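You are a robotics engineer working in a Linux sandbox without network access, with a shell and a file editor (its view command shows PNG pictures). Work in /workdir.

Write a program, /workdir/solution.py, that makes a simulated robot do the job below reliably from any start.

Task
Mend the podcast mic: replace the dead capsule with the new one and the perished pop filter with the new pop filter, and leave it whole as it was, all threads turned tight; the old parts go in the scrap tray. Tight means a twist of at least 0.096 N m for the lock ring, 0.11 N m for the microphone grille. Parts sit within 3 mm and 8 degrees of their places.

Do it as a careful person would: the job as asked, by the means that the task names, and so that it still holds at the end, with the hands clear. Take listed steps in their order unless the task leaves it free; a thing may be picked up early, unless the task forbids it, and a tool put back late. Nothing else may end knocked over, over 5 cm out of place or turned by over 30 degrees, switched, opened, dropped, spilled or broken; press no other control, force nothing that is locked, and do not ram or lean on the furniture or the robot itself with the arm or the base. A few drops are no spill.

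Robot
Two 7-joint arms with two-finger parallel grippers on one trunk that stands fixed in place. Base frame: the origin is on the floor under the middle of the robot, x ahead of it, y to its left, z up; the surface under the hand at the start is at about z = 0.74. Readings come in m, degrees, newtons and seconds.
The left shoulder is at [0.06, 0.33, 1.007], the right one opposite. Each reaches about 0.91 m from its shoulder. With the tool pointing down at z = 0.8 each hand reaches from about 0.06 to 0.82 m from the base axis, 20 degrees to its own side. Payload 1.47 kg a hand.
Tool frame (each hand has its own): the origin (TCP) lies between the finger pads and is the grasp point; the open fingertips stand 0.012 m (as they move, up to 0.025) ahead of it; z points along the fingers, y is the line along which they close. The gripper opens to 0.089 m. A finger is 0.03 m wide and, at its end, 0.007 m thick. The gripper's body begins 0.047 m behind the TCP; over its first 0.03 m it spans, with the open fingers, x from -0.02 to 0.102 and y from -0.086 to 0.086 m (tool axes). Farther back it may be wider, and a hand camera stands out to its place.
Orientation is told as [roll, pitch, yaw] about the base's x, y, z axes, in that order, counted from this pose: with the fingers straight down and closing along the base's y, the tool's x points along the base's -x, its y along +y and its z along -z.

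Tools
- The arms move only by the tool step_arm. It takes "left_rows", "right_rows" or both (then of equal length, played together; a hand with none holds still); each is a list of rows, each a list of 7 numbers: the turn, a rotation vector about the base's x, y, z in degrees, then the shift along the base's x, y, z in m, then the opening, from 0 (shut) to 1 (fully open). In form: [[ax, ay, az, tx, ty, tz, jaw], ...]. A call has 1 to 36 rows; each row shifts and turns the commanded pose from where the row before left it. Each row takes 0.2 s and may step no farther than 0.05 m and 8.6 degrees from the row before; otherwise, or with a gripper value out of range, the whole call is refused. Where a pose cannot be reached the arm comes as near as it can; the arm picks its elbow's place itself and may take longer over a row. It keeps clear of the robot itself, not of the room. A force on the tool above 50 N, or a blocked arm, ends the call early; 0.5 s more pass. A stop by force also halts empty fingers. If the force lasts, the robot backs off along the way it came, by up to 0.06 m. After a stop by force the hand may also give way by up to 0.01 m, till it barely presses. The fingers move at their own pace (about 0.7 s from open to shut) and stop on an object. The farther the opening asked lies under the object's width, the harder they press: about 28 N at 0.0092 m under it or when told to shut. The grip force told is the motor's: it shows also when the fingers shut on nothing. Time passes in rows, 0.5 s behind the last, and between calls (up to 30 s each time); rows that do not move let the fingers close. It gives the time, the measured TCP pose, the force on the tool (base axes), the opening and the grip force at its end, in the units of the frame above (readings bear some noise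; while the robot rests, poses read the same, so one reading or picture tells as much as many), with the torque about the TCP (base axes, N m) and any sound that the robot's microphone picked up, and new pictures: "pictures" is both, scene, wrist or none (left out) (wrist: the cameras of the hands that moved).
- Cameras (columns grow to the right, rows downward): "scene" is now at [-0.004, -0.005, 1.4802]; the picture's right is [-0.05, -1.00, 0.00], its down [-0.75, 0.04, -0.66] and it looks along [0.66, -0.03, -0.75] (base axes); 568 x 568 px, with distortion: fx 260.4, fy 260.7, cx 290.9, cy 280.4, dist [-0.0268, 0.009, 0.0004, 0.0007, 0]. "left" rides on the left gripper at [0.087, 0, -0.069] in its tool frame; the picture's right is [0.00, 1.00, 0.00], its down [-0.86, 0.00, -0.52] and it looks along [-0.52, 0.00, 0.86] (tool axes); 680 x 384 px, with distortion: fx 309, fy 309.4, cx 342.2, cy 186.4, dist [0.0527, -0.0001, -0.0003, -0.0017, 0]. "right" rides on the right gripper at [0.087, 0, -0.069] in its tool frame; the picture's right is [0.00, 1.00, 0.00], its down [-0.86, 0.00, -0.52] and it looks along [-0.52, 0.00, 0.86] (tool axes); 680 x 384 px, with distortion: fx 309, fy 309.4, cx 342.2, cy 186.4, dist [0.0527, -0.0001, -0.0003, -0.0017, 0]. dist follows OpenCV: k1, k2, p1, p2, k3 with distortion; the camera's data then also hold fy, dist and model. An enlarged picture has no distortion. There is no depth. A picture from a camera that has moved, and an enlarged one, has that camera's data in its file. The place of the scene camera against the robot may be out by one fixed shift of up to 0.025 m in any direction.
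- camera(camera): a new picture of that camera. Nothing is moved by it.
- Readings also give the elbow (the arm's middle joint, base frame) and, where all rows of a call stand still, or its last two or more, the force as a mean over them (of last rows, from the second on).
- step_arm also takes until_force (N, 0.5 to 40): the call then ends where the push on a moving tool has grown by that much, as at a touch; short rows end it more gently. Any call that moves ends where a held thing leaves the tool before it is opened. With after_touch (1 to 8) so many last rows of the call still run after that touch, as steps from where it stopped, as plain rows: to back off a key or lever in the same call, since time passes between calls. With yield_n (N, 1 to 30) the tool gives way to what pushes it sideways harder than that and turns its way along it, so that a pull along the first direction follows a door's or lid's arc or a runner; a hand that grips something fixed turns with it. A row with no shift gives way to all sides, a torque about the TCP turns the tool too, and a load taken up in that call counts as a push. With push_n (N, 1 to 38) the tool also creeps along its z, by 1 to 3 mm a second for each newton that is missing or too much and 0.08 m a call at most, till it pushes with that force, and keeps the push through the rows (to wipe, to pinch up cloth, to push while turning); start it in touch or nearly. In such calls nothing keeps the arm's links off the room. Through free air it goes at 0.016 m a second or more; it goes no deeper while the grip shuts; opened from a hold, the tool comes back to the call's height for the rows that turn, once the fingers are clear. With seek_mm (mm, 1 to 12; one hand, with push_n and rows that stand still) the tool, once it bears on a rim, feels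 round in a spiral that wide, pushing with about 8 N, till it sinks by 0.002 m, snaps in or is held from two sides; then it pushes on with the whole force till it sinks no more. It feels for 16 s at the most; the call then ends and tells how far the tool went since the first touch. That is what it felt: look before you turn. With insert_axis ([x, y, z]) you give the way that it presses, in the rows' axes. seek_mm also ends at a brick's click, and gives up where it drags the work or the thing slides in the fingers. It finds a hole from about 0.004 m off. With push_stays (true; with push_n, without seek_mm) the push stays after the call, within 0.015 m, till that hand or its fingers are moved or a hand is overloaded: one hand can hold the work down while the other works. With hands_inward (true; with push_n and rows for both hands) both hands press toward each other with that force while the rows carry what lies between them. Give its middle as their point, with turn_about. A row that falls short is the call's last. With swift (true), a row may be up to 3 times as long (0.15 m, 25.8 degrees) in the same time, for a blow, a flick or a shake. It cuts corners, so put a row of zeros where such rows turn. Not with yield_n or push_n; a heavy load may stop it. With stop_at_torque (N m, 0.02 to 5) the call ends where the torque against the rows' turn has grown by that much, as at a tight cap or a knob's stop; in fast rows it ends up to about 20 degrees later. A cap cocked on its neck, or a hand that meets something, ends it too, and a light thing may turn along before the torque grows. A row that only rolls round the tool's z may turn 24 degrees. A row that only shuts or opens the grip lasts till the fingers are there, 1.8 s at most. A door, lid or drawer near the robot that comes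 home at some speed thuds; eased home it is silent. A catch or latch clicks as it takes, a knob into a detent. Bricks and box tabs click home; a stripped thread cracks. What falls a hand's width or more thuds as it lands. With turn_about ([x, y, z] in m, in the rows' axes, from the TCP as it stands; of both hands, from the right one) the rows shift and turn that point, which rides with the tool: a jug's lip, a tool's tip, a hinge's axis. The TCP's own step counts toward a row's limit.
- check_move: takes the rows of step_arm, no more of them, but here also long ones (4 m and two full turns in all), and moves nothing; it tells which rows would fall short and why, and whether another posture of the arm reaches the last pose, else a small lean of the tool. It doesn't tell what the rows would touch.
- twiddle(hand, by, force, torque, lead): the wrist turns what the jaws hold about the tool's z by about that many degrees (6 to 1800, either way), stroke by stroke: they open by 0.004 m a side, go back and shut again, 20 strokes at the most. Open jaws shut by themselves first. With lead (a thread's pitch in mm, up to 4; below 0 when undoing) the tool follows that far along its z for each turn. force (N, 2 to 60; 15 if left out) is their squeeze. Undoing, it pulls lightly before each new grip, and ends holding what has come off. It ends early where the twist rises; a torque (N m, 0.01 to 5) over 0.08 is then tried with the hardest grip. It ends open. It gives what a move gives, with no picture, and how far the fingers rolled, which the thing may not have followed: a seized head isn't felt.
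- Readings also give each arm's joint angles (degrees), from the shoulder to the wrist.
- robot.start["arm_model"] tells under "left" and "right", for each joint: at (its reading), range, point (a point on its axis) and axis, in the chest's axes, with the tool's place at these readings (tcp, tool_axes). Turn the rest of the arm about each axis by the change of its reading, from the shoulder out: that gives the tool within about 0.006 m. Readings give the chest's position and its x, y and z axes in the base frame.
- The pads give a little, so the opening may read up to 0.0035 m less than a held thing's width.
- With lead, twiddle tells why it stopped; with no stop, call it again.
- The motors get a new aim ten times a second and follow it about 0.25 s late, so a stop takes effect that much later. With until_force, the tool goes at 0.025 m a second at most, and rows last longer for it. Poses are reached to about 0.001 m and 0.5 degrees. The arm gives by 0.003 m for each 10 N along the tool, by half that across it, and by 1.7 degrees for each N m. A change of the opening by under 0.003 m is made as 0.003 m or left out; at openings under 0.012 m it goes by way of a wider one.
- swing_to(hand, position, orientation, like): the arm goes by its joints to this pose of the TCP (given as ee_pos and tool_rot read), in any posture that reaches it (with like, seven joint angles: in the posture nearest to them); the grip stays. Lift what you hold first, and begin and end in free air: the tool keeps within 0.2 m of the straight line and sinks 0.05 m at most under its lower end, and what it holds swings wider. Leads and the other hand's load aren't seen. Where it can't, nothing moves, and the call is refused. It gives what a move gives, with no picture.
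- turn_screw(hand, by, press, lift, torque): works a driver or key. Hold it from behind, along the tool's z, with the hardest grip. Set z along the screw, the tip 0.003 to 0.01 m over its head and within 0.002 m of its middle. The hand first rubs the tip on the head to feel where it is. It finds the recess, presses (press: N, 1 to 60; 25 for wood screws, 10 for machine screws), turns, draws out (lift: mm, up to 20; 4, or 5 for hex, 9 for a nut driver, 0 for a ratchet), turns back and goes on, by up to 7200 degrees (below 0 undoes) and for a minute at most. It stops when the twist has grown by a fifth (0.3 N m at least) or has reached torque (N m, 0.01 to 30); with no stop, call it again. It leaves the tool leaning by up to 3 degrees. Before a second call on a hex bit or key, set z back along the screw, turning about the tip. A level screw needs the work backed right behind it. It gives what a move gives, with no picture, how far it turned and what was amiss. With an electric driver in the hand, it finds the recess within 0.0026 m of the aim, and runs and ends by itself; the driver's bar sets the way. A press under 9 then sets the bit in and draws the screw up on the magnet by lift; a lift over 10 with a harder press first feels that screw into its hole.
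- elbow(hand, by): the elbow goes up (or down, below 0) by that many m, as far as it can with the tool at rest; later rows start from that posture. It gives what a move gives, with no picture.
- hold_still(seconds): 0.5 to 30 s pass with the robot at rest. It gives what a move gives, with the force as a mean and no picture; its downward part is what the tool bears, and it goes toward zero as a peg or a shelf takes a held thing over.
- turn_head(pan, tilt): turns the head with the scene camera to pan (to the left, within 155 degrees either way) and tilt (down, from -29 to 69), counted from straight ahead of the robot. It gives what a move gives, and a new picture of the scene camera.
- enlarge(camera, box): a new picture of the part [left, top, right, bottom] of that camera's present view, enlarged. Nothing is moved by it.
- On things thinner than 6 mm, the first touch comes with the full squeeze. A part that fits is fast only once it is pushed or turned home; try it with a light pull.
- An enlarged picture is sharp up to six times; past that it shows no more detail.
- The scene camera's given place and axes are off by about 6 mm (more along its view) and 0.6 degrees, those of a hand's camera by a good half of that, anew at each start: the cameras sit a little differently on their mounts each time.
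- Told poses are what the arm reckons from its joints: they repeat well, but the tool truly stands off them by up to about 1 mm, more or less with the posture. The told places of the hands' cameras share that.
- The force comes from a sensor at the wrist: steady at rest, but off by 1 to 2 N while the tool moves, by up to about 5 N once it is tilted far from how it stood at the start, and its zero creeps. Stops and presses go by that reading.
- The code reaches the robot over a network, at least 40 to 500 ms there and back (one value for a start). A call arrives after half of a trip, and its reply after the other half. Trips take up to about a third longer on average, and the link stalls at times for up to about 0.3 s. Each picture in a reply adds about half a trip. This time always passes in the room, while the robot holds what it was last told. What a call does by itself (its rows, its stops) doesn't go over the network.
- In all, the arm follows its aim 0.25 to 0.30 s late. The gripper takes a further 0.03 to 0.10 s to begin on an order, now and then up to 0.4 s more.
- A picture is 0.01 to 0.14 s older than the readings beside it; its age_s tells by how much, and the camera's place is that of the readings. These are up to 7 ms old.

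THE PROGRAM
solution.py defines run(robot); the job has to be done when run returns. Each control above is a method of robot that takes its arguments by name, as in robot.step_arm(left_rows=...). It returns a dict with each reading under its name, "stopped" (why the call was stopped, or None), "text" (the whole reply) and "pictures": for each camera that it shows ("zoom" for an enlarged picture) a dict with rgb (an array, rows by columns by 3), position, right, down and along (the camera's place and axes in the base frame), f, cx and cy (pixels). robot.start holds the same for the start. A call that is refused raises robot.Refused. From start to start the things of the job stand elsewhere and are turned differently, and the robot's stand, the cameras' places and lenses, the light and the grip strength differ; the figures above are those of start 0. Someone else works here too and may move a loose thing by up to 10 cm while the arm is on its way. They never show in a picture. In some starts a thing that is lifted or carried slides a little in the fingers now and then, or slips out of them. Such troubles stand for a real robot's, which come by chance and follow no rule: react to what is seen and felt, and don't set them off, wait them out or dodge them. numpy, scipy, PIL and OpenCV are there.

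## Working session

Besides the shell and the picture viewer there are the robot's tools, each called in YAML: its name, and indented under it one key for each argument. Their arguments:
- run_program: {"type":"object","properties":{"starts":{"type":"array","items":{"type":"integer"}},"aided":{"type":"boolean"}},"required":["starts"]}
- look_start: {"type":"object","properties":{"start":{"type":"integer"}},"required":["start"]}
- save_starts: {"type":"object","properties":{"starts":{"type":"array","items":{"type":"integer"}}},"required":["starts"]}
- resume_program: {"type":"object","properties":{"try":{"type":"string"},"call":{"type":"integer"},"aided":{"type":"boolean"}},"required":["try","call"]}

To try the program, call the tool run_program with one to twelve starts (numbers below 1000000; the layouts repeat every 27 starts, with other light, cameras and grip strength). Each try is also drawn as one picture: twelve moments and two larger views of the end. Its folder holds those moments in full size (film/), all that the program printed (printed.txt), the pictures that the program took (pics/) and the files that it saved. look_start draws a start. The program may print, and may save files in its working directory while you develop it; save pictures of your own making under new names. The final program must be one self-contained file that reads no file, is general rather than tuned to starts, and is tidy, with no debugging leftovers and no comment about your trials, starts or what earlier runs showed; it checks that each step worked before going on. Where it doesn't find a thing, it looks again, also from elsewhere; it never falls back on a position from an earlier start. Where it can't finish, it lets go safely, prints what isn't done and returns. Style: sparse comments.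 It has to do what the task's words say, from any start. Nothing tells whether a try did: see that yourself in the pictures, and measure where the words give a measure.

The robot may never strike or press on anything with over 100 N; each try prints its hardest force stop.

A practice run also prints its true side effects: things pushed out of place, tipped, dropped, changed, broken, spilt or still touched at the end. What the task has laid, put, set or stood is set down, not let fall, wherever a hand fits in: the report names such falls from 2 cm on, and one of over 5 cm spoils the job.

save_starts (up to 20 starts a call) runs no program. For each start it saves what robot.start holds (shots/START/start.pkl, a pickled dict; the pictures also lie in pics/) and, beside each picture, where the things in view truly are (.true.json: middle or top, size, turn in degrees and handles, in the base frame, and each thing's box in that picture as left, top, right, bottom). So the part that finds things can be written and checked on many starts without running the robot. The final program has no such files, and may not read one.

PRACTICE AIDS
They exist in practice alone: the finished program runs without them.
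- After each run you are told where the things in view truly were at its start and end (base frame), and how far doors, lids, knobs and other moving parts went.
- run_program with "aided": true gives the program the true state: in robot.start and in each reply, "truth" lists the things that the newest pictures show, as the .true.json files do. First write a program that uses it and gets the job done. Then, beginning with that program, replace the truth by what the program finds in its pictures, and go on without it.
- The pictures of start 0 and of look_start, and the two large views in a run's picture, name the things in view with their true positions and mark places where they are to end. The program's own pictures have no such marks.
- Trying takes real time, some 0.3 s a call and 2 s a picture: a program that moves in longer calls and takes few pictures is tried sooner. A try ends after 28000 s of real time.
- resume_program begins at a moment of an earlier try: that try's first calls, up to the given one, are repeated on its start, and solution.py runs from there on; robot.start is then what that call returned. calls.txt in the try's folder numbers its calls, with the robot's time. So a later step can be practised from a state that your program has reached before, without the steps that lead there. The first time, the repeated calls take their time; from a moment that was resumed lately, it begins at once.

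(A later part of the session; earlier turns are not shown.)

```bash
cd /workdir/dev; cat p2_vision.py
```

```text
class Shape:
    """A round body, given by its cross-section: (radius, height) in mm, anticlockwise."""

    CELL = 0.00025

    def __init__(self, *corners, blur=0.0002):
        self.corners = np.array(corners, float) / 1000
        self.radius, self.height = self.corners.max(0)
        self.blur = blur
        sides = np.roll(self.corners, -1, 0) - self.corners
        self.normals = sides[:, ::-1] * [1, -1] / np.linalg.norm(sides, axis=1, keepdims=True)
        section = np.zeros((int(self.height / self.CELL) + 4, int(self.radius / self.CELL) + 4), np.uint8)
        cv2.fillPoly(section, [np.round(self.corners / self.CELL).astype(np.int32) + [0, 1]], 1)
        self.section = cv2.erode(section, np.ones((3, 3), np.uint8)) > 0

    def holds(self, points):
        """Which points, given in the body's own axes, lie inside it."""
        rows, columns = self.section.shape
        r = np.round(np.hypot(points[..., 0], points[..., 1]) / self.CELL).astype(int)
        z = np.round(points[..., 2] / self.CELL).astype(int) + 1
        return self.section[np.clip(z, 0, rows - 1), np.minimum(r, columns - 1)]

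    def edges(self, eye, spacing):
        """Points and tangents of the rims and outlines that face the eye."""
        points, tangents = [], []
        distance, facing = np.hypot(*eye[:2]), np.arctan2(eye[1], eye[0])
        for i, (r, z) in enumerate(self.corners):
            before, after = self.normals[i - 1], self.normals[i]
            r2, z2 = self.corners[(i + 1) % len(self.corners)]
            if r > 0:
                angles = np.arange(0, 2 * np.pi, spacing / r)
                seen = [n[0] * (distance * np.cos(angles - facing) - r) + n[1] * (eye[2] - z) > 0
                        for n in (before, after)]
                crease = before @ after < (0.8 if max(abs(before[0]), abs(after[0])) > 0.97 else 0.5)
                angles = angles[seen[0] | seen[1] if crease else seen[0] ^ seen[1]]
                points += [(r * np.cos(a), r * np.sin(a), z) for a in angles]
                tangents += [(-np.sin(a), np.cos(a), 0) for a in angles]
            grazing = (r - after[1] * (eye[2] - z) / after[0]) / distance if after[0] > 0.05 else 2
            if abs(grazing) < 1 and r + r2 > 0:
                count = int(np.hypot(r2 - r, z2 - z) / spacing + 0.5)
                for a in facing + np.arccos(grazing) * np.array([1, -1]):
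                    first, last = at(r * heading(np.degrees(a)), z), at(r2 * heading(np.degrees(a)), z2)
                    points += [first + (k + 0.5) / count * (last - first) for k in range(count)]
                    tangents += [(last - first) / norm(last - first)] * count
        return np.array(points), np.array(tangents)


@dataclass
class Body:
    """A shape at a place: the middle of its underside and the direction of its axis."""
    shape: Shape
    foot: np.ndarray
    axis: np.ndarray = None

    def __post_init__(self):
        self.axis = UP if self.axis is None else self.axis / norm(self.axis)
        across = np.cross(self.axis, [0.6, 0.8, 0.0] if abs(self.axis[2]) > 0.3 else UP)
        across /= norm(across)
        self.axes = np.column_stack([across, np.cross(self.axis, across), self.axis])

    @property
    def middle(self):
        return self.foot + self.axis * self.shape.height / 2

    @property
    def tilt(self):
        return float(np.degrees(np.arccos(np.clip(self.axis[2], -1, 1))))

    def holds(self, points):
        return self.shape.holds((points - self.foot) @ self.axes)

    def distance(self, points):
        """From the nearest of the points to the cylinder round it."""
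        x, y, z = ((points - self.middle) @ self.axes).T
        beyond = np.maximum([np.hypot(x, y) - self.shape.radius, np.abs(z) - self.shape.height / 2], 0)
        return float(np.hypot(*beyond).min())

    def skin(self, grown=0.0, shares=(0.0,)):
        """Points all round it: on its rims, or at these shares of the way from each rim to the next."""
        corners, angles = self.shape.corners, np.linspace(0, 2 * np.pi, 16, endpoint=False)
        sides = np.roll(corners, -1, 0) - corners
        wide = (np.linalg.norm(sides, axis=1) > 0.0025) | (shares == (0.0,))
        r, z = np.concatenate([(corners + s * sides + grown * self.shape.normals)[wide] for s in shares]).T
        local = np.stack([np.outer(r, np.cos(angles)), np.outer(r, np.sin(angles)), np.outer(z, np.ones(16))], -1)
        return self.foot + local.reshape(-1, 3) @ self.axes.T

    def shifted(self, shift):
        return Body(self.shape, self.foot + shift, self.axis)


class View:
    """A hand camera's picture, freed of distortion, with the camera's corrected place."""

    def __init__(self, picture, tcp, tool, gap, mount, correction):
        self.tcp, self.tool, self.gap, self.mount = tcp, tool, gap, mount
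        self.focal = np.array([picture["f"], picture.get("fy", picture["f"])])
        self.centre = np.array([picture["cx"], picture["cy"]])
        self.rgb = np.ascontiguousarray(picture["rgb"])
        if picture.get("dist") is not None:
            lens = np.array([[self.focal[0], 0, self.centre[0]], [0, self.focal[1], self.centre[1]], [0, 0, 1]])
            maps = cv2.initUndistortRectifyMap(lens, np.array(picture["dist"], float), None, lens,
                                               self.rgb.shape[1::-1], cv2.CV_32FC1)
            self.rgb = cv2.remap(self.rgb, *maps, cv2.INTER_LINEAR, borderMode=cv2.BORDER_REPLICATE)
        self.log = np.log(self.rgb.astype(np.float32) + BLACK)
        red, green, blue = np.moveaxis(cv2.GaussianBlur(self.log, (0, 0), 1.0), -1, 0)
        fine, coarse = (cv2.GaussianBlur(self.log.mean(2), (0, 0), sigma) for sigma in (0.7, 3))
        grain = cv2.GaussianBlur(np.abs(fine - coarse), (0, 0), 6)
        self.colours = np.dstack([red - green, blue - green, (red + green + blue) / 3, grain])
        self.slopes = {}
        self.correct(correction)

    def correct(self, correction):
        place, axes = self.mount
        self.eye = self.tcp + self.tool @ (place + correction[:3])
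        self.axes = self.tool @ Rotation.from_rotvec(correction[3:]).as_matrix() @ axes

    def project(self, points):
        local = (points - self.eye) @ self.axes
        return local[..., :2] / np.maximum(local[..., 2:], 1e-3) * self.focal + self.centre

    def scale(self, point):
        """Pixels per metre at a point."""
        return self.focal[0] / max((point - self.eye) @ self.axes[:, 2], 1e-3)

    def inside(self, pixels, margin=3):
        return np.all((pixels >= margin) & (pixels < np.array(self.rgb.shape[1::-1]) - margin), -1)

    def sample(self, points, hiding=()):
        """Colour and grain at the points; not a number where the fingers or these bodies are in front."""
        hidden = np.zeros(self.rgb.shape[:2], np.uint8)
        fingers = [self.tcp + finger_points(self.gap, side) @ self.tool.T for side in (-1, 1)]
        for skin in fingers + [body.skin(0.003) for body in hiding]:
            skin = skin[(skin - self.eye) @ self.axes[:, 2] > 0.02]
            if len(skin) > 2:
                cv2.fillConvexPoly(hidden, cv2.convexHull(self.project(skin).astype(np.int32)), 1)
        pixels = np.round(self.project(points))
        inside = self.inside(pixels)
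        column, row = np.moveaxis(pixels * inside[..., None], -1, 0).astype(int)
        seen = inside & (cv2.dilate(hidden, np.ones((7, 7), np.uint8))[row, column] == 0)
        return np.where(seen[..., None], self.colours[row, column], np.nan)

    def colours_of(self, body, others=()):
        points = body.skin(0.0002, (0.25, 0.5, 0.75))
        colours = self.sample(points[self.clear(points, [body, *others])])
        return colours[~np.isnan(colours[:, 0])]

    def in_fingers(self, points):
        x, y, z = np.moveaxis((points - self.tcp) @ self.tool, -1, 0)
        behind_tip = fingertip(self.gap) + 0.001 - z
        outside = np.abs(y) - self.gap / 2
        return ((behind_tip > 0) & (np.abs(x) < 0.0165 + 0.03 * (behind_tip > 0.055))
                & (outside > -0.0006) & (outside < 0.009 + 0.45 * behind_tip))

    def clear(self, points, bodies):
        """Which points are hidden neither by the bodies nor by the fingers."""
        rays = self.eye - points
        lengths = np.linalg.norm(rays, axis=1, keepdims=True)
        steps = np.r_[np.arange(0.0005, 0.02, 0.0007), np.arange(0.02, lengths.max() - 0.05, 0.0025)]
        way = points[:, None] + (rays / lengths)[:, None] * steps[:, None]
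        hidden = self.in_fingers(way)
        for body in bodies:
            hidden |= body.holds(way)
        return ~hidden.any(1) & self.inside(self.project(points))

    def edges(self, body, others=()):
        """The body's visible edge points, and their normals in the picture."""
        points, tangents = body.shape.edges((self.eye - body.foot) @ body.axes, body.shape.radius / 14)
        points, tangents = body.foot + points @ body.axes.T, tangents @ body.axes.T
        seen = self.clear(points, [body, *others])
        along = self.project(points[seen] + tangents[seen] * 1e-4) - self.project(points[seen])
        return points[seen], along[:, ::-1] * [1, -1] / (np.linalg.norm(along, axis=1, keepdims=True) + 1e-12)

    def slope(self, sigma, meshed):
        """The picture's colour gradients at one sharpness; for meshed things also those of its grain."""
        if (sigma, meshed) not in self.slopes:
            brightness = self.log.mean(2, keepdims=True)
            layers = [0.7 * brightness, 1.5 * (self.log - brightness)]
            if meshed:
                layers.append(3 * np.abs(brightness - cv2.GaussianBlur(brightness, (0, 0), sigma)[..., None]))
            smooth = cv2.GaussianBlur(np.concatenate(layers, 2), (0, 0), sigma)
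            down, right = np.gradient(smooth * 2.5 * sigma, axis=(0, 1))
            products = [right * right, 2 * right * down, down * down]
            self.slopes[sigma, meshed] = np.dstack([p.sum(2) for p in products])
        return self.slopes[sigma, meshed]

    def contrast(self, body, pixels, normals, blur=0.0):
        """How strong an edge with these normals is at these pixels (edge points by places)."""
        sigma = max(1.0, round(2 * max(blur, body.shape.blur) * self.scale(body.middle)) / 2)
        slope = self.slope(sigma, body.shape.blur > 0.0005)
        found = cv2.remap(slope, *np.moveaxis(pixels.astype(np.float32), -1, 0), cv2.INTER_LINEAR)
        nx, ny = normals.T[..., None]
        return np.sqrt(np.maximum(found[..., 0] * nx * nx + found[..., 1] * nx * ny + found[..., 2] * ny * ny, 0))

    def match(self, body, others, reach):
        """For each edge point, the nearest clear edge of the picture across it."""
        points, normals = self.edges(body, others)
        if len(points) < 12:
            return points[:0], normals[:0], np.zeros(0), np.zeros(0)
        scale = self.scale(body.middle)
        count = int(max(reach * scale, 2.5) * 2) + 1
        offsets = np.arange(-count, count + 1) / 2
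        pixels = self.project(points)
        strength = self.contrast(body, pixels[:, None] + normals[:, None] * offsets[:, None], normals)
        left, middle, right = strength[:, :-2], strength[:, 1:-1], strength[:, 2:]
        nearness = np.exp(-2 * (offsets[1:-1] / offsets[-1]) ** 2)
        peaks = np.sqrt(middle) * nearness * ((middle > left) & (middle >= right))
        best = np.arange(len(points)), peaks.argmax(1)
        bend = np.minimum(left[best] - 2 * middle[best] + right[best], -1e-6)
        offset = offsets[1:-1][best[1]] + np.clip((left[best] - right[best]) / bend / 4, -0.25, 0.25)
        weight = np.clip((middle[best] - 0.02) / 0.1, 0, 1) * (peaks[best] > 0)
        return points, normals, (pixels * normals).sum(1) + offset, weight

    def misfit(self, points, normals, target):
        """Distances from the matched edges, in metres at the points."""
        depth = (points - self.eye) @ self.axes[:, 2]
        return ((self.project(points) * normals).sum(1) - target) * depth / self.focal[0]

    def search(self, body, ways, reach, others=(), count=1):
        """The places, shifted along the ways, where the body's edges fall best on the picture's."""
        points, normals = self.edges(body, others)
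        if len(points) < 12:
            return [body]
        half = int(min(reach / 0.0005, 10 if len(ways) > 2 else 25))
        steps = np.linspace(-reach, reach, 2 * half + 1)
        shifts = np.stack(np.meshgrid(*[steps] * len(ways)), -1).reshape(-1, len(ways)) @ np.array(ways)
        strength = self.contrast(body, self.project(points[:, None] + shifts), normals, 0.35 * reach / half)
        score = np.minimum(strength, 0.25).mean(0)
        found = []
        while len(found) < count and score.max() > 0:
            best = shifts[score.argmax()]
            found.append(body.shifted(best))
            score[np.linalg.norm(shifts - best, axis=1) < max(0.003, 3 * reach / half)] = 0
        return found or [body]

    def locate(self, body, ways, reach, others=(), also=(), tilts=(), count=3):
        """The best fit within reach along the ways; it may also shift along `also` and tilt."""
        fits = [self.fit(b, [*ways, *also], tilts, others) for b in [body] + self.search(body, ways, reach, others, count)]
        return max(fits, key=lambda fit: fit[1] - 2 * norm(fit[0].foot - body.foot))

    def fit(self, body, ways=(), tilts=(), others=()):
        """Refine a body's place along the ways and about the tilt axes; gives it and the share of edges found."""
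        ways, tilts = np.reshape(ways, (-1, 3)), np.reshape(tilts, (-1, 3))
        for reach in (0.002, 0.0012, 0.0007):
            points, normals, target, weight = self.match(body, others, max(reach, 1.5 * body.shape.blur))
            if weight.sum() < 8:
                return body, 0.0

            def moved(p, what):
                turn = Rotation.from_rotvec(p[len(ways):] @ tilts / body.shape.radius / 1000)
                return body.middle + turn.apply(what - body.middle) + p[:len(ways)] @ ways / 1000

            def residuals(p):
                return np.r_[self.misfit(moved(p, points), normals, target) * weight * 1000, 0.03 * p]

            p = least_squares(residuals, np.zeros(len(ways) + len(tilts)), loss="cauchy", f_scale=reach * 300).x
            near = np.exp(-(self.misfit(moved(p, points), normals, target) / (0.0004 + body.shape.blur)) ** 2)
            foot = moved(p, body.foot)
            body = Body(body.shape, foot, moved(p, body.foot + body.axis) - foot)
        return body, float(np.mean(near * np.minimum(2 * weight, 1)))


def calibrate(views, bodies, correction, trust=0.001):
    """The camera's mounting error, and the bodies' places anew, from views that show them."""
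    for reach in (0.003, 0.002, 0.001, 0.0007):
        matches = []
        for view in views:
            view.correct(correction)
            for i, body in enumerate(bodies):
                others = [b for b in bodies if b is not body] + [Body(NECK, at(body.foot, TABLE))]
                matches.append((view, i, *view.match(body, others, reach)))

        def residuals(p):
            shifts = p[6:].reshape(-1, 2)
            found = [p[:3] / 50, p[3:6] / 15, p[6:] * trust]
            for view, i, points, normals, target, weight in matches:
                view.correct(p[:6] / 1000)
                found.append(view.misfit(points + at(shifts[i] / 1000, 0), normals, target) * weight * 1000)
            return np.concatenate(found)

        first = np.r_[correction * 1000, np.zeros(2 * len(bodies))]
        solution = least_squares(residuals, first, loss="cauchy", f_scale=reach * 300)
        correction, shifts = solution.x[:6] / 1000, solution.x[6:].reshape(-1, 2) / 1000
        bodies = [Body(b.shape, b.foot + at(shift, 0)) for b, shift in zip(bodies, shifts)]
    return correction, bodies, float(np.mean(np.abs(solution.fun) < 0.5))


def likeness(colours, wanted):
    """0 to 1: how like the wanted colour these are. Both count from the mat's colour."""
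    hue = np.array(wanted[:2])
    along = colours[..., :2] @ hue / (hue @ hue)
    aside = np.linalg.norm(colours[..., :2] - along[..., None] * hue, axis=-1) / (0.05 + 0.2 * norm(hue))
    paler = np.maximum(1 - along, (along - 1) / 2) / 0.45
    return np.nan_to_num(np.exp(-(aside**2 + paler**2 + ((colours[..., 2] - wanted[2]) / 0.7) ** 2) ** 2 / 2))


def same_hue(colour, mat, wanted):
    """Whether a colour as sampled, be it in deep shade, is the wanted one."""
    shade = (1 - BLACK / np.exp(mat[2])) / max(0.35, 1 - BLACK / np.exp(colour[2]))
    hue, wanted = shade * colour[:2] - mat[:2], np.array(wanted[:2])
    along = hue @ wanted / (wanted @ wanted)
    return norm(hue - wanted) < 0.22 or 0.25 < along < 2.5 and along * norm(wanted) > 0.82 * norm(hue)


def is_mat(colours):
    return (np.abs(colours[..., 0]) < 0.08) & (np.abs(colours[..., 1]) < 0.14) & (np.abs(colours[..., 2] + 0.2) < 0.8)


def mat_colour(views):
    """The commonest colour in the middle of the table."""
    colours = np.vstack([view.sample(grid_at(TABLE)[80:150:2, 60:-60:2]).reshape(-1, 4) for view in views])
    colours = colours[~np.isnan(colours[:, 0])]
    if len(colours) < 200:
        raise Trouble("the table is not in view")
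    trials = colours[::len(colours) // 100]
    alike = np.all(np.abs(colours - trials[:, None]) < [0.04, 0.06, 0.4, 1], -1)
    return np.median(colours[alike[alike.sum(1).argmax()]], 0) * [1, 1, 1, 0]


def grid_at(z):
    return np.dstack([GRID, np.full(GRID.shape[:2], z)])


def spots(view, mat, part, z, hiding=()):
    """Places on the level z that stand out in the part's colour and size, as (score, xy), best first."""
    like = likeness(view.sample(grid_at(z), hiding) - mat, part.colour).astype(np.float32)
    size = part.shape.radius / GRID_STEP
    score = cv2.GaussianBlur(like, (0, 0), 0.6 * size) - 1.3 * cv2.GaussianBlur(like, (0, 0), 2.5 * size)
    peaks = (score == ndimage.maximum_filter(score, int(3 * size))) & (score > 0.1)
    return sorted(zip(score[peaks], GRID[peaks]), key=lambda spot: -spot[0])


def tray_in(view, mat, hiding=()):
    """The scrap tray as (misfit, middle, direction of its long side), or None."""
    colours = view.sample(grid_at(TABLE + 0.018), hiding) - mat
    labels, count = ndimage.label(ndimage.binary_opening(likeness(colours, TRAY_COLOUR) > 0.2, iterations=2))
    found = []
    for label in range(1, count + 1):
        cells = GRID[labels == label].astype(np.float32)
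        middle, sides, angle = cv2.minAreaRect(cells)
        misfit = norm(np.sort(sides)[::-1] - TRAY_SIZE) + 0.03 * (1 - len(cells) * GRID_STEP**2 / np.prod(TRAY_SIZE))
        if misfit < 0.04:
            found.append((misfit, np.array(middle), heading(angle + 90 * (sides[1] > sides[0]))[:2]))
    return min(found, key=lambda tray: tray[0], default=None)
```

```bash
cd /workdir/dev; cat p3_hand.py
```

```text
class Hand:
    """One arm. It keeps track of the commanded pose, from which the rows are counted."""

    def __init__(self, robot, side):
        self.robot, self.side = robot, side
        self.sign = 1 if side == "left" else -1
        self.reply = {**robot.start, **robot.camera(camera=side)}
        self.lens = self.reply["pictures"][side]
        self.mount = ((self.lens["position"] - self.position) @ self.axes,
                      self.axes.T @ np.column_stack([self.lens[k] for k in ("right", "down", "along")]))
        self.opening = self.gap
        self.correction = np.zeros(6)
        self.mat = None
        self.load = self.held = self.slipped_at = None
        self.resting = False
        self.take_bearings()

    def read(self, name):
        return np.array(self.reply[f"{self.side}_{name}"], float)

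    @property
    def position(self):
        return self.read("ee_pos")

    @property
    def axes(self):
        roll, pitch, yaw = self.read("tool_rot")
        return tool_axes(yaw, -pitch, roll)

    @property
    def gap(self):
        return float(self.read("finger_gap"))

    def take_bearings(self):
        _, pitch, yaw = self.read("tool_rot")
        self.aim, self.aim_axes, self.readings = self.position, self.axes, 1
        self.yaw, self.lean = self.nearest_yaw(yaw, self.aim, 360), -float(np.round(pitch))

    def azimuth(self, point):
        d = point[:2] - SHOULDER[self.side][:2]
        return float(np.degrees(np.arctan2(d[1], d[0])))

    def yaw_at(self, point, turn=0.0):
        """The yaw that lies `turn` degrees (0 to 310) from the near end of the wrist's range."""
        return self.azimuth(point) + self.sign * (turn + 15)

    def nearest_yaw(self, yaw, point, period=180):
        first = self.yaw_at(point, -25)
        return first + self.sign * (self.sign * (yaw - first) % period)

    def spare_reach(self, point, yaw=0.0, lean=0.0):
        z = tool_axes(yaw, lean)[:, 2]
        to_flange = point - 0.247 * z - SHOULDER[self.side]
        along = to_flange @ z
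        return 0.641 - np.hypot(along, np.sqrt((to_flange**2).sum(-1) - along**2) - 0.076)

    def within_reach(self, point, yaw=0.0, lean=0.0):
        while self.spare_reach(point, yaw, lean) < 0:
            point = point - 0.004 * heading(self.azimuth(point))
        return point

    def take(self, part, body):
        """Note that the fingers hold this part, which is now there."""
        self.load, self.slipped_at = part, self.position
        self.held = Body(body.shape, (body.foot - self.position) @ self.axes, body.axis @ self.axes)

    def lose(self):
        part, self.load = self.load, None
        part.near = self.slipped_at[:2]
        raise Trouble(f"the {part.name} slipped out of the fingers")

    @property
    def carried(self):
        return Body(self.held.shape, self.position + self.axes @ self.held.foot, self.axes @ self.held.axis)

    @property
    def hang(self):
        """How far the fingers and what they hold reach below the TCP."""
        return max(0.025, self.position[2] - self.carried.skin()[:, 2].min()) if self.load else 0.025

    def call(self, control, **arguments):
        self.reply = {**self.reply, **getattr(self.robot, control)(**arguments)}
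        return self.reply["stopped"]

    def play(self, rows, **options):
        for first in range(0, len(rows), 36):
            part = [[float(v) for v in row] for row in rows[first:first + 36]]
            if self.call("step_arm", **{f"{self.side}_rows": part}, **options):
                break
        return self.reply["stopped"]

    def row(self, turn=(0, 0, 0), shift=(0, 0, 0)):
        return [*turn, *shift, min(1.0, max(0.0, self.opening / FULL_OPENING))]

    def turn_to(self, axes):
        turn = Rotation.from_matrix(axes @ self.aim_axes.T).as_rotvec(degrees=True)
        self.aim_axes = axes
        return turn

    def rows_to(self, point, yaw, lean, step, roll):
        only_roll = abs(lean) + abs(self.lean) < 0.01 and norm(point - self.aim) < 0.003
        angle = np.hypot(yaw - self.yaw, lean - self.lean)
        count = int(max(1, np.ceil(norm(point - self.aim) / step), np.ceil(angle / (roll if only_roll else 8))))
        rows, origin = [], self.aim
        for share in np.arange(1, count + 1) / count:
            shift = np.round(origin + share * (point - origin) - self.aim, 4)  # rows count in tenths of a mm
            axes = tool_axes(self.yaw + share * (yaw - self.yaw), self.lean + share * (lean - self.lean))
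            rows.append(self.row(self.turn_to(axes), shift))
            self.aim = self.aim + shift
        self.yaw, self.lean = yaw, lean
        return rows

    def trim(self):
        """Rows that take out what the orientation has drifted."""
        turn = self.turn_to(tool_axes(self.yaw, self.lean))
        count = int(np.ceil(norm(turn) / 8)) if norm(turn) > 0.005 else 0
        return [self.row(turn / max(count, 1))] * count

    def move(self, point=None, yaw=None, lean=None, step=0.035, roll=23.5, settle=0, **options):
        """Go straight to a pose; tells why it stopped, if it did."""
        pose = [now if new is None else new for new, now in ((point, self.aim), (yaw, self.yaw), (lean, self.lean))]
        for _ in range(6):
            stopped = self.play(self.trim() + self.rows_to(*pose, step, roll) + [self.row()] * settle, **options)
            if stopped or norm(self.position - self.aim) > 0.005:
                self.restart()
            loosened = "left the tool" in str(stopped)  # a light grip can set this off and yet hold
            if loosened:
                self.slipped_at = self.position
            if self.load and not self.load.soft and self.gap < self.load.width - 0.004:
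                self.lose()
            if not loosened:
                break
        return stopped

    def restart(self):
        """After a stop the rows count from where the tool is."""
        self.yaw += wrapped(self.read("tool_rot")[2] - self.yaw)
        self.aim, self.aim_axes, self.readings = self.position, self.axes, 0
        self.lean = -float(np.round(self.read("tool_rot")[1] / 2) * 2)

    def go(self, goal=None, **how):
        """A move through free air that has to arrive."""
        goal = np.array(self.aim if goal is None else goal, float)
        stopped = self.move(goal, **how)
        if not stopped and norm(self.position - goal) > 0.005:
            stopped = self.move(goal, **how)
        if stopped or norm(self.position - goal) > 0.005:
            raise Trouble(f"the {self.side} hand did not get to {np.round(goal, 3)}")
        drift = Rotation.from_matrix(self.axes @ self.aim_axes.T).as_rotvec() * [1, 1, 0]
        if norm(self.position - self.aim) > 0.0015 or norm(drift) > 0.009:
            self.readings = 0
        self.readings += 1
        gain = max(0.12, 1 / (self.readings + 0.3))
        self.aim = self.aim + gain * (self.position - self.aim)
        self.aim_axes = Rotation.from_rotvec(gain * drift).as_matrix() @ self.aim_axes

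    def raise_elbow(self):
        """Rolling the wrist swings the elbow aside, in the end up to a joint's limit."""
        if abs((self.read("elbow") - SHOULDER[self.side]) @ heading(self.azimuth(self.aim) + 90)) > 0.08:
            self.call("elbow", hand=self.side, by=0.3)
            self.restart()

    def lower(self, z, force, xy=None):
        """Go down to z by feel; tells whether something was touched."""
        return bool(self.move(at(self.aim if xy is None else xy, z), step=0.005, until_force=force))

    def jaws(self, opening, settle=0):
        self.opening = opening
        self.play([self.row()] * (1 + settle))

    def view(self, picture):
        return View(self.reply["pictures"][picture], self.position, self.axes, self.gap, self.mount, self.correction)

    def look(self):
        self.call("camera", camera=self.side)
        return self.view(self.side)

    def zoom(self, point, radius):
        """An enlarged picture of what lies within radius of a point."""
        lens = self.lens
        height, width = lens["rgb"].shape[:2]
        x, y, z = ((point - self.position) @ self.axes - self.mount[0] - self.correction[:3]) @ self.mount[1]
        middle = np.array([lens["cx"], lens["cy"]]) + lens["f"] * np.array([x, y]) / max(z, 0.03)
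        half = np.clip(lens["f"] * radius / max(z, 0.03), 32, height / 2) * np.array([width / height, 1])
        middle = np.clip(middle, half, [width, height] - half)
        self.call("enlarge", camera=self.side, box=[int(v) for v in (*(middle - half), *(middle + half))])
        return self.view("zoom")
```

```bash
cd /workdir/dev; sed -n 1,270p p4_job.py
```

```text
class Job:
    def __init__(self, robot):
        self.left, self.right = self.hands = [Hand(robot, side) for side in SHOULDER]
        self.parts = parts()
        (self.foam, self.grille, self.old_filter, self.cap, self.lock, self.damper,
         self.old_capsule, self.new_capsule, self.new_filter) = self.parts
        self.stack = list(self.parts[6::-1])
        self.mic = self.tray = self.worker = None
        self.free = np.zeros(GRID.shape[:2], bool)

    # What stands where

    def on_mic(self, part):
        return Body(part.shape, at(self.mic, part.seat))

    def mic_bodies(self, but=None):
        frame = [Body(shape, at(self.mic, z)) for shape, z in ((STAND, TABLE), (NECK, TABLE), (HEAD, 0.826))]
        return frame + [self.on_mic(part) for part in self.stack if part is not but]

    def bodies(self, but=None):
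        return self.mic_bodies(but) + [part.body for part in self.parts if part.body and part is not but]

    def in_view(self, hand, but=None):
        return self.bodies(but) + ([hand.carried] if hand.load not in (None, but) else [])

    def note_table(self, hand, view):
        """Bring the map of the bare mat and the tray's place up to date."""
        hiding = self.in_view(hand)
        colours = view.sample(grid_at(TABLE), hiding) - hand.mat
        self.free = np.where(np.isnan(colours[..., 0]), self.free, is_mat(colours))
        self.tray = tray_in(view, hand.mat, hiding) or self.tray

    def survey(self):
        views = {hand: [] for hand in self.hands}
        for hand in self.hands:
            hand.opening = FULL_OPENING
            if hand.aim[2] < 0.99:
                hand.go(hand.within_reach(at(hand.aim, 1.0)))
            for y in (0.14, 0.38):
                hand.go([0.40, hand.sign * y, 1.03], yaw=0, lean=0, settle=1)
                views[hand].append(hand.look())
            hand.mat, hand.resting = mat_colour(views[hand]), True
        seen = [(view, hand.mat) for hand in self.hands for view in views[hand]]
        found = [spot for view, mat in seen for spot in spots(view, mat, self.foam, 0.875)]
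        score, self.mic = max(found, key=lambda spot: spot[0], default=(0, None))
        if score < 0.25:
            raise Trouble("the mic is not in view")
        hiding = self.mic_bodies() + [self.on_mic(self.foam).shifted(0.015 * heading(a)) for a in range(0, 360, 90)]
        trays = [tray_in(view, mat, hiding) for view, mat in seen]
        self.tray = min(filter(None, trays), key=lambda tray: tray[0], default=None)
        self.free = np.any([is_mat(view.sample(grid_at(TABLE), hiding) - mat) for view, mat in seen], 0)
        for part in (self.new_capsule, self.new_filter):
            self.spot(self.right, part)

    def calibrate(self, hand):
        """Seen from three sides, the mic gives its own place and how the camera sits on the hand."""
        views, hand.correction = [], np.zeros(6)
        for turn in (0, 90, 180):
            self.travel(hand, hand.within_reach(at(self.mic, 0.955)), hand.yaw_at(self.mic, turn))
            views.append(hand.zoom(at(self.mic, 0.80), 0.1))
        feet = [view.locate(self.on_mic(self.foam), np.eye(3), 0.02, count=2)[0].foot for view in views]
        ways = np.vstack([np.hstack([LEVEL.T, -view.tool]) for view in views])
        rough = np.linalg.lstsq(ways, np.concatenate(feet - UP * self.foam.seat), rcond=None)[0]
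        bodies = [Body(STAND, at(rough, TABLE)), Body(FOAM, at(rough, self.foam.seat))]
        hand.correction, bodies, share = calibrate(views, bodies, np.r_[rough[2:], 0, 0, 0])
        if share < 0.6 or norm((bodies[0].foot - bodies[1].foot)[:2]) > 0.002:
            raise Trouble("the mic is not where it was seen")
        self.mic = bodies[0].foot[:2]

    def get_ready(self):
        self.survey()
        spare = {hand: hand.spare_reach(at(self.mic, 0.95)) for hand in self.hands}
        self.worker = self.right if spare[self.right] > min(0.04, spare[self.left]) else self.left
        for hand in sorted(self.hands, key=lambda hand: hand is self.worker):
            self.calibrate(hand)

    # Getting about

    def safe_height(self, hand):
        return max(body.foot[2] + body.shape.height for body in self.mic_bodies()) + 0.012 + hand.hang

    def travel(self, hand, goal, yaw, lean=0.0):
        """Go up, over the mic and down to the goal, the other hand being out of the way."""
        for other in self.hands:
            if other is not hand:
                self.rest(other)
        self.fly(hand, goal, yaw, lean)

    def fly(self, hand, goal, yaw, lean=0.0):
        hand.resting = False
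        if norm((goal - hand.aim)[:2]) > 0.02 or abs(yaw - hand.yaw) > 10 or lean != hand.lean:
            z = self.safe_height(hand)
            if hand.aim[2] < z - 0.003:
                hand.go(hand.within_reach(at(hand.aim, z), hand.yaw, hand.lean))
            if abs(yaw - hand.yaw) > 80 and not hand.lean and norm(goal - hand.aim) > 0.003:
                hand.go(yaw=yaw + np.clip(hand.azimuth(hand.aim) - hand.azimuth(goal), -60, 60))
            hand.raise_elbow()
            if goal[2] < z - 0.003:
                hand.go(hand.within_reach(at(goal, z), yaw, lean), yaw=yaw, lean=lean)
        hand.go(goal, yaw=yaw, lean=lean, settle=1)

    def rest(self, hand):
        if not hand.resting:
            self.fly(hand, np.array([0.40, hand.sign * 0.38, 1.03]), hand.sign * 15)
            hand.resting = True

    def go_over_mic(self):
        """Bring the working hand over the mic, and see exactly where that stands now."""
        hand = self.worker
        for _ in range(4):
            self.travel(hand, at(self.mic, max(0.925, self.safe_height(hand))), hand.yaw_at(self.mic))
            stand, *others = self.in_view(hand)
            found, quality = hand.zoom(stand.middle, 0.085).locate(stand, LEVEL, 0.006, others, count=1)
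            if quality < 0.6:
                found, quality = hand.look().locate(stand, LEVEL, 0.11, count=6)
                self.mic = found.foot[:2] if quality > 0.2 else self.mic
                continue
            shift = found.foot[:2] - self.mic
            self.mic = self.mic + shift * (1 if norm(shift) > 0.0006 else 0.4)
            if norm(shift) < 0.004:
                return
        raise Trouble("the mic is not in view")

    def way_in(self, hand, part, foot, leans=(0.0,)):
        """The TCP, yaw and lean with which the hand gets at a part standing there, clear of all else."""
        others, points, ways = self.bodies(part), gripper_points(part.wide), []
        for lean in leans:
            for turn in range(-10, 310, 20):
                yaw = hand.yaw_at(foot, turn)
                tcp = foot + part.hold * UP - 0.02 * np.sin(np.radians(lean)) * heading(yaw)
                if hand.spare_reach(tcp + 0.05 * UP, yaw, lean) > -0.003:
                    room = min(body.distance(tcp + points @ tool_axes(yaw, lean).T) for body in others)
                    ways.append((min(room, 0.01) - 2e-5 * abs(turn - 10) - 3e-4 * lean, room, tcp, yaw, lean))
        _, room, *way = max(ways, key=lambda way: way[0], default=(0, 0))
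        return way if room > 0.002 else None

    def vacant(self, part, hands):
        """A bare place on the mat near the mic that these hands reach."""
        room = ndimage.distance_transform_edt(self.free) * GRID_STEP
        distance = np.linalg.norm(GRID - self.mic, axis=-1)
        patches, _ = ndimage.label(room > 0.01)
        fits = np.isin(patches, patches[distance < 0.11]) & (room > part.shape.radius + 0.015) & (distance > 0.105)
        cost = distance + np.maximum(0, GRID[..., 0] - self.mic[0])
        cost += 6 * np.maximum(0, 0.14 - distance) + 3 * np.maximum(0, part.shape.radius + 0.045 - room)
        for other in self.parts:
            if other.body and other is not part:
                apart = np.linalg.norm(GRID - other.body.middle[:2], axis=-1) - other.shape.radius - part.shape.radius
                fits &= apart > 0.02
                cost += 5 * np.maximum(0, 0.05 - apart)
        for hand in hands:
            fits &= hand.spare_reach(grid_at(0.85)) > 0.01
        if not fits.any():
            raise Trouble(f"there is no room for the {part.name}")
        return GRID[fits][cost[fits].argmin()]

    # Parts on the table

    def looks_like(self, hand, view, part, body):
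        colours = view.colours_of(body, self.in_view(hand, part))
        if len(colours) < 6:
            return False
        colour = np.median(colours, 0)
        return same_hue(colour, hand.mat, part.colour) and (part is not self.grille or colour[3] > 0.11)

    def sight(self, hand, part, reach=0.012):
        """Look closely where a part is thought to stand; tells whether it does, and notes its exact place."""
        view = hand.zoom(part.body.middle, max(part.shape.radius, part.shape.height / 2) + reach + 0.008)
        others = self.in_view(hand, part)
        body, quality = view.locate(part.body, LEVEL, reach, others)
        ring = np.array([body.foot + (part.shape.radius + 0.005) * heading(a) for a in range(0, 360, 15)])
        around = view.sample(ring, [body]) - hand.mat
        level = BOARD if np.sum(around[:, 0] > 0.2) > np.sum(around[:, 0] <= 0.2) else TABLE
        if abs(level - body.foot[2]) > 0.003:
            ray = body.middle - view.eye
            body, quality = view.fit(body.shifted(ray * (level - body.foot[2]) / ray[2]), LEVEL, others=others)
        if quality < (0.45 if part is self.grille else 0.6) or not self.looks_like(hand, view, part, body):
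            return False
        part.body = body
        return True

    def spot(self, hand, part):
        """Look for a part from where the hand is; tells whether it was found."""
        part.body = None
        found = spots(hand.look(), hand.mat, part, TABLE + part.shape.height / 2, self.in_view(hand))
        if part.near is not None:
            found.sort(key=lambda spot: norm(spot[1] - part.near) - spot[0])
        for _, xy in found[:3]:
            part.body = Body(part.shape, at(xy, TABLE))
            if self.sight(hand, part, 0.015):
                return True
        part.body = None
        return False

    def find(self, hand, part):
        """Search for a part that is not where it was last seen: from here, then from all over the table."""
        if part.body:
            part.near = part.body.middle[:2]
            if self.spot(hand, part):
                return
        lookouts = [self.mic + offset for offset in ((-0.08, -0.25), (-0.12, 0), (-0.08, 0.25), (0.03, -0.12))]
        for lookout in [part.near] * (part.near is not None) + lookouts:
            hand = self.left if lookout[1] > 0.1 else self.right if lookout[1] < -0.1 else hand
            self.travel(hand, hand.within_reach(at(lookout, 1.0)), hand.yaw_at(lookout))
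            if self.spot(hand, part):
                return
        raise Trouble(f"the {part.name} is not in view")

    def close_on(self, hand, part):
        hand.jaws(part.squeeze)
        if hand.gap > part.width + 0.0015:
            hand.jaws(part.squeeze)
        if not part.width - 0.0045 < hand.gap < part.width + 0.004:
            raise Trouble(f"the fingers did not get hold of the {part.name}")

    def pick(self, hand, part):
        """Take a part from the table; tells whether this hand could get at it."""
        if part.body is None:
            self.find(hand, part)
        for _ in range(4):
            way = self.way_in(hand, part, part.body.foot, (0.0, 10.0, 20.0))
            if way is None:
                return False
            tcp, yaw, lean = way
            hand.opening = part.wide
            self.travel(hand, tcp + 0.05 * UP, yaw, lean)
            expected = part.body.foot
            if not self.sight(hand, part):
                self.find(hand, part)
            if norm(part.body.foot - expected) < 0.012:
                break
        else:
            raise Trouble(f"the {part.name} does not stay put")
        tcp = tcp + part.body.foot - expected
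        hand.go(at(tcp, max(tcp[2] + 0.012, part.body.foot[2] + part.shape.height + 0.03)))
        expected = part.body.foot
        if hand.lower(tcp[2], 5) and hand.position[2] > tcp[2] + 0.003 or not self.sight(hand, part, 0.004):
            raise Trouble(f"the fingers are not round the {part.name}")
        if norm((tcp + part.body.foot - expected - hand.position)[:2]) > 0.0012:
            hand.go(tcp + part.body.foot - expected)
        self.close_on(hand, part)
        across = hand.axes[:, 1]
        stood, part.body = part.body, None
        hand.take(part, stood.shifted(across * ((hand.position - stood.foot) @ across)))
        hand.go(hand.aim + 0.02 * UP, step=0.007)
        return True

    def inspect(self, hand):
        """See that the hand still has its part, and how far that has slid down; tells whether it hangs true."""
        part, reach = hand.load, 0.007 + hand.load.shape.height / 6
        expected = hand.carried.shifted(-reach / 2 * UP)
        view = hand.zoom(expected.middle, part.shape.height / 2 + 0.03)
        body, quality = view.locate(expected, [UP], reach, tilts=[hand.axes[:, 1]])
        if part.soft and not (quality > 0.4 and self.looks_like(hand, view, part, body)):
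            hand.lose()
        if quality < 0.4:
            return False
        slid = body.middle[2] - hand.carried.middle[2]
        if abs(slid) > 0.0012:
            hand.take(part, hand.carried.shifted(slid * UP))
        return body.tilt < (8 if part.soft else 5)

    def set_down(self, hand, place):
        """Stand the part in the hand where place() says, after a look at that spot."""
        part, xy = hand.load, place()
        for _ in range(4):
            way = self.way_in(hand, part, xy, (hand.lean,))
            if way is None:
                raise Trouble(f"there is no room for the {part.name}")
```

```bash
cd /workdir/dev; sed -n 270,530p p4_job.py
```

```text
                raise Trouble(f"there is no room for the {part.name}")
            tcp, yaw, lean = way
            self.travel(hand, hand.within_reach(at(tcp, self.safe_height(hand)), yaw, lean), yaw, lean)
            self.note_table(hand, hand.look())
            xy, planned = place(), xy
            if norm(xy - planned) < 0.015:
                break
        self.inspect(hand)
        tcp = at(tcp + xy - planned, xy[2] + hand.hang)
        hand.go(tcp + 0.015 * UP)
        hand.lower(tcp[2] - (0.004 if part.soft else 0.008), 3)
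        if hand.position[2] > tcp[2] + 0.012:
            raise Trouble(f"something is in the way of the {part.name}")
        part.body, hand.load = Body(part.shape, at(hand.carried.middle, xy[2])), None
        hand.jaws(part.wide - 0.004)
        hand.go(at(hand.aim, xy[2] + part.hold + 0.05), settle=1)
        if not self.sight(hand, part, 0.006):
            self.find(hand, part)

    def park(self, hand, takers):
        part = hand.load
        self.set_down(hand, lambda: at(self.vacant(part, [hand, *takers]), TABLE))

    def fetch(self, hand, part):
        """Get a part into this hand; one that it cannot get at upright is first brought nearer."""
        for _ in range(3):
            if hand.load is part:
                return
            if part.body is None:
                self.find(hand, part)
            direct = self.way_in(hand, part, part.body.foot)
            for taker in [hand] if direct else sorted(self.hands, key=lambda h: -h.spare_reach(part.body.foot)):
                if self.pick(taker, part):
                    if taker is not hand or taker.lean:
                        self.park(taker, [hand])
                    break
        if hand.load is not part:
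            raise Trouble(f"the {part.name} is out of reach")

    def place_in_tray(self, part):
        """A spot on the tray's floor, beside what is in it already."""
        _, middle, long_side = self.tray
        sides = np.array([long_side, [-long_side[1], long_side[0]]])
        room = (TRAY_SIZE / 2 - np.abs((GRID - middle) @ sides.T)).min(-1)
        cost = np.abs(np.linalg.norm(GRID - middle, axis=-1) - 0.02) + 3 * np.maximum(0, 0.05 - room)
        cost += 5 * np.maximum(0, 0.005 - self.left.spare_reach(grid_at(0.84)))
        for other in (self.old_capsule, self.old_filter):
            if other.body:
                cost += 8 * np.maximum(0, 0.048 - np.linalg.norm(GRID - other.body.middle[:2], axis=-1))
        cost += 0.05 * (GRID - middle) @ long_side
        return at(GRID.reshape(-1, 2)[cost.argmin()], TRAY_FLOOR)

    def in_tray(self, part):
        _, middle, long_side = self.tray
        offset = part.body.middle[:2] - middle
        return np.all(np.abs([offset @ long_side, offset @ [-long_side[1], long_side[0]]]) < TRAY_SIZE / 2 - 0.012)

    def scrap(self, part):
        if self.tray is None:
            self.rest(self.left)
            self.note_table(self.left, self.left.look())
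        if self.tray is None:
            raise Trouble("the scrap tray is not in view")
        if part.body and self.in_tray(part):
            return
        self.fetch(self.left, part)
        self.set_down(self.left, lambda: self.place_in_tray(part))
        if not self.in_tray(part):
            raise Trouble(f"the {part.name} is not in the tray")

    # Work on the mic

    def seen_on_mic(self, part):
        """How far above its seat the part sits on the mic, or None if it is not there."""
        hand, body = self.worker, self.on_mic(part)
        view = hand.zoom(body.middle, max(0.035, 0.7 * part.shape.height))
        found, quality = view.locate(body.shifted(0.003 * UP), [UP], 0.008, self.in_view(hand, part))
        if quality < 0.5 or not self.looks_like(hand, view, part, found):
            return None
        return found.foot[2] - part.seat

    def stroke_ends(self):
        return sorted(self.worker.yaw_at(self.mic, turn) for turn in (0, 305))

    def regrip(self, part, yaw):
        hand = self.worker
        hand.jaws(part.width + 0.011)
        hand.go(at(self.mic, hand.aim[2]), yaw=yaw)
        self.close_on(hand, part)

    def twist(self, part, degrees, **options):
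        hand = self.worker
        return hand.move(at(self.mic, hand.aim[2] + part.pitch * degrees / 360), yaw=hand.yaw + degrees, **options)

    def unscrew(self, part):
        hand, (first, last) = self.worker, self.stroke_ends()
        for stroke in range(7):
            self.regrip(part, first)
            self.twist(part, last - first)
            if stroke >= 3 and not hand.move(hand.aim + 0.006 * UP, step=0.003, until_force=5):
                return
        raise Trouble(f"the {part.name} does not come off its thread")

    def screw(self, part):
        """Run the thread down in strokes, then tighten by feel."""
        hand, (last, first), turned = self.worker, self.stroke_ends(), 0.0
        self.regrip(part, first)
        idle, seated = hand.read("moment")[2], False
        while not seated:
            if turned > 1900:
                raise Trouble(f"the {part.name} does not take its thread")
            if hand.yaw - last < 10:
                self.regrip(part, first)
            before, fast = hand.yaw, turned < 950
            degrees = min(hand.yaw - last, 960 - turned if fast else 240)
            seated = self.twist(part, -degrees, roll=23.5 if fast else 8, stop_at_torque=0.25 if fast else 0.13)
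            turned += before - hand.yaw
        if hand.yaw - last < 35:
            self.regrip(part, hand.yaw + 60)
        for _ in range(12):
            hand.move(yaw=hand.yaw - 3, settle=1)
            if hand.read("moment")[2] - idle > 0.24:
                return turned
        raise Trouble(f"the {part.name} is not tight")

    def pull_off(self, part):
        hand = self.worker
        hand.opening = part.wide
        self.go_over_mic()
        if hand.lower(part.seat + part.hold, 6, self.mic):
            raise Trouble(f"something is in the way of the {part.name}")
        if part is self.old_filter:  # a hard squeeze frees its rim; only a light grip leaves the cap behind
            hand.jaws(0.02, settle=3)
            hand.move(hand.aim + 0.003 * UP, step=0.001)
        if part.pitch:
            self.unscrew(part)
        else:
            self.close_on(hand, part)
        gripped = hand.position
        self.stack.remove(part)
        hand.take(part, Body(part.shape, gripped - part.hold * UP))
        guard = {} if part.soft else {"until_force": 8}
        if hand.move(at(self.mic, self.safe_height(hand) - 0.01), step=0.005, **guard):
            hand.move(gripped, step=0.003)
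            self.stack.append(part)
            hand.load = None
            raise Trouble(f"the {part.name} is stuck")
        hand.go(at(self.mic, self.safe_height(hand) + 0.005), settle=1)
        self.inspect(hand)

    def take_off(self, part):
        hand, scrap = self.worker, part in (self.old_filter, self.old_capsule)
        if part not in self.stack and part.body is None and not hand.load:
            self.go_over_mic()
            if self.seen_on_mic(part) is None:
                self.find(hand, part)
            else:
                self.stack.append(part)
        if part in self.stack:
            self.pull_off(part)
        if hand.load and scrap and hand is self.left:
            self.scrap(part)
        elif hand.load:
            self.park(hand, self.hands if scrap else [])

    def insert(self, part):
        """Lower the part in the hand onto its seat, or onto the start of its thread."""
        hand = self.worker
        goal = at(self.mic, part.seat + 2.9 * part.pitch) + hand.position - hand.carried.foot
        hand.go(at(goal, hand.aim[2]))
        for _ in range(4):
            hand.lower(goal[2] - 0.002, 3 if part is self.new_filter else 6)
            if hand.position[2] - goal[2] < (0.008 if part is self.foam else 0.0015):
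                return
            hand.play([hand.row()] * 2, push_n=5, seek_mm=2.5)
            hand.restart()
        raise Trouble(f"the {part.name} does not go onto the mic")

    def press_home(self, part):
        hand = self.worker
        hand.jaws(0.0)
        hand.lower(part.seat + part.shape.height + fingertip(0) - 0.001, 6, self.mic)
        hand.go(at(self.mic, self.safe_height(hand) + 0.01))
        hand.jaws(part.wide, settle=1)

    def put_on(self, part):
        hand = self.worker
        if part in self.stack:
            self.take_off(part)
        self.fetch(hand, part)
        self.go_over_mic()
        if not self.inspect(hand):
            raise Trouble(f"the {part.name} has shifted in the fingers")
        self.insert(part)
        self.stack.append(part)
        hand.load = None
        if part.pitch:
            self.screw(part)
        hand.jaws(part.wide)
        hand.go(at(self.mic, self.safe_height(hand) + 0.01), settle=1)
        high = self.seen_on_mic(part)
        if part is self.foam and high is not None and high > 0.0012:
            self.press_home(part)
            high = self.seen_on_mic(part)
        if high is None or abs(high) > 0.002:
            raise Trouble(f"the {part.name} does not sit right")

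    # The whole job

    def recover(self):
        """Get both hands empty and clear after a step that went wrong."""
        for hand in self.hands:
            if hand.resting or self.worker is None:
                continue
            hand.restart()
            try:
                if hand.load:
                    self.inspect(hand)
                    hand.go(hand.within_reach(at(hand.aim, self.safe_height(hand)), hand.yaw, hand.lean), step=0.01)
                    self.park(hand, self.hands)
            except Trouble as trouble:
                print(f"Trouble: {trouble}")
            if not hand.load:
                hand.jaws(min(FULL_OPENING, hand.gap + 0.012))
                hand.move(hand.within_reach(at(hand.aim, self.safe_height(hand)), hand.yaw, hand.lean), step=0.015)

    def attempt(self, step, *arguments):
        for tries_left in range(5, -1, -1):
            try:
                return step(*arguments)
            except Trouble as trouble:
                print(f"Trouble: {trouble}")
                self.recover()
                if not tries_left:
                    raise

    def steps(self):
        off = self.parts[:7]
        on = self.new_capsule, self.damper, self.lock, self.cap, self.new_filter, self.grille, self.foam
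        return ([("find the mic", self.get_ready)]
                + [(f"take off the {part.name}", self.take_off, part) for part in off]
                + [(f"scrap the {part.name}", self.scrap, part) for part in (self.old_capsule, self.old_filter)]
                + [(f"fit the {part.name}", self.put_on, part) for part in on])


def run(robot):
    job = Job(robot)
    steps = job.steps()
    try:
        while steps:
            job.attempt(*steps[0][1:])
            steps.pop(0)
        print("The mic is mended.")
    except Trouble:
        print("Not done: " + "; ".join(step[0] for step in steps))
    for hand in job.hands:
        job.rest(hand)
```

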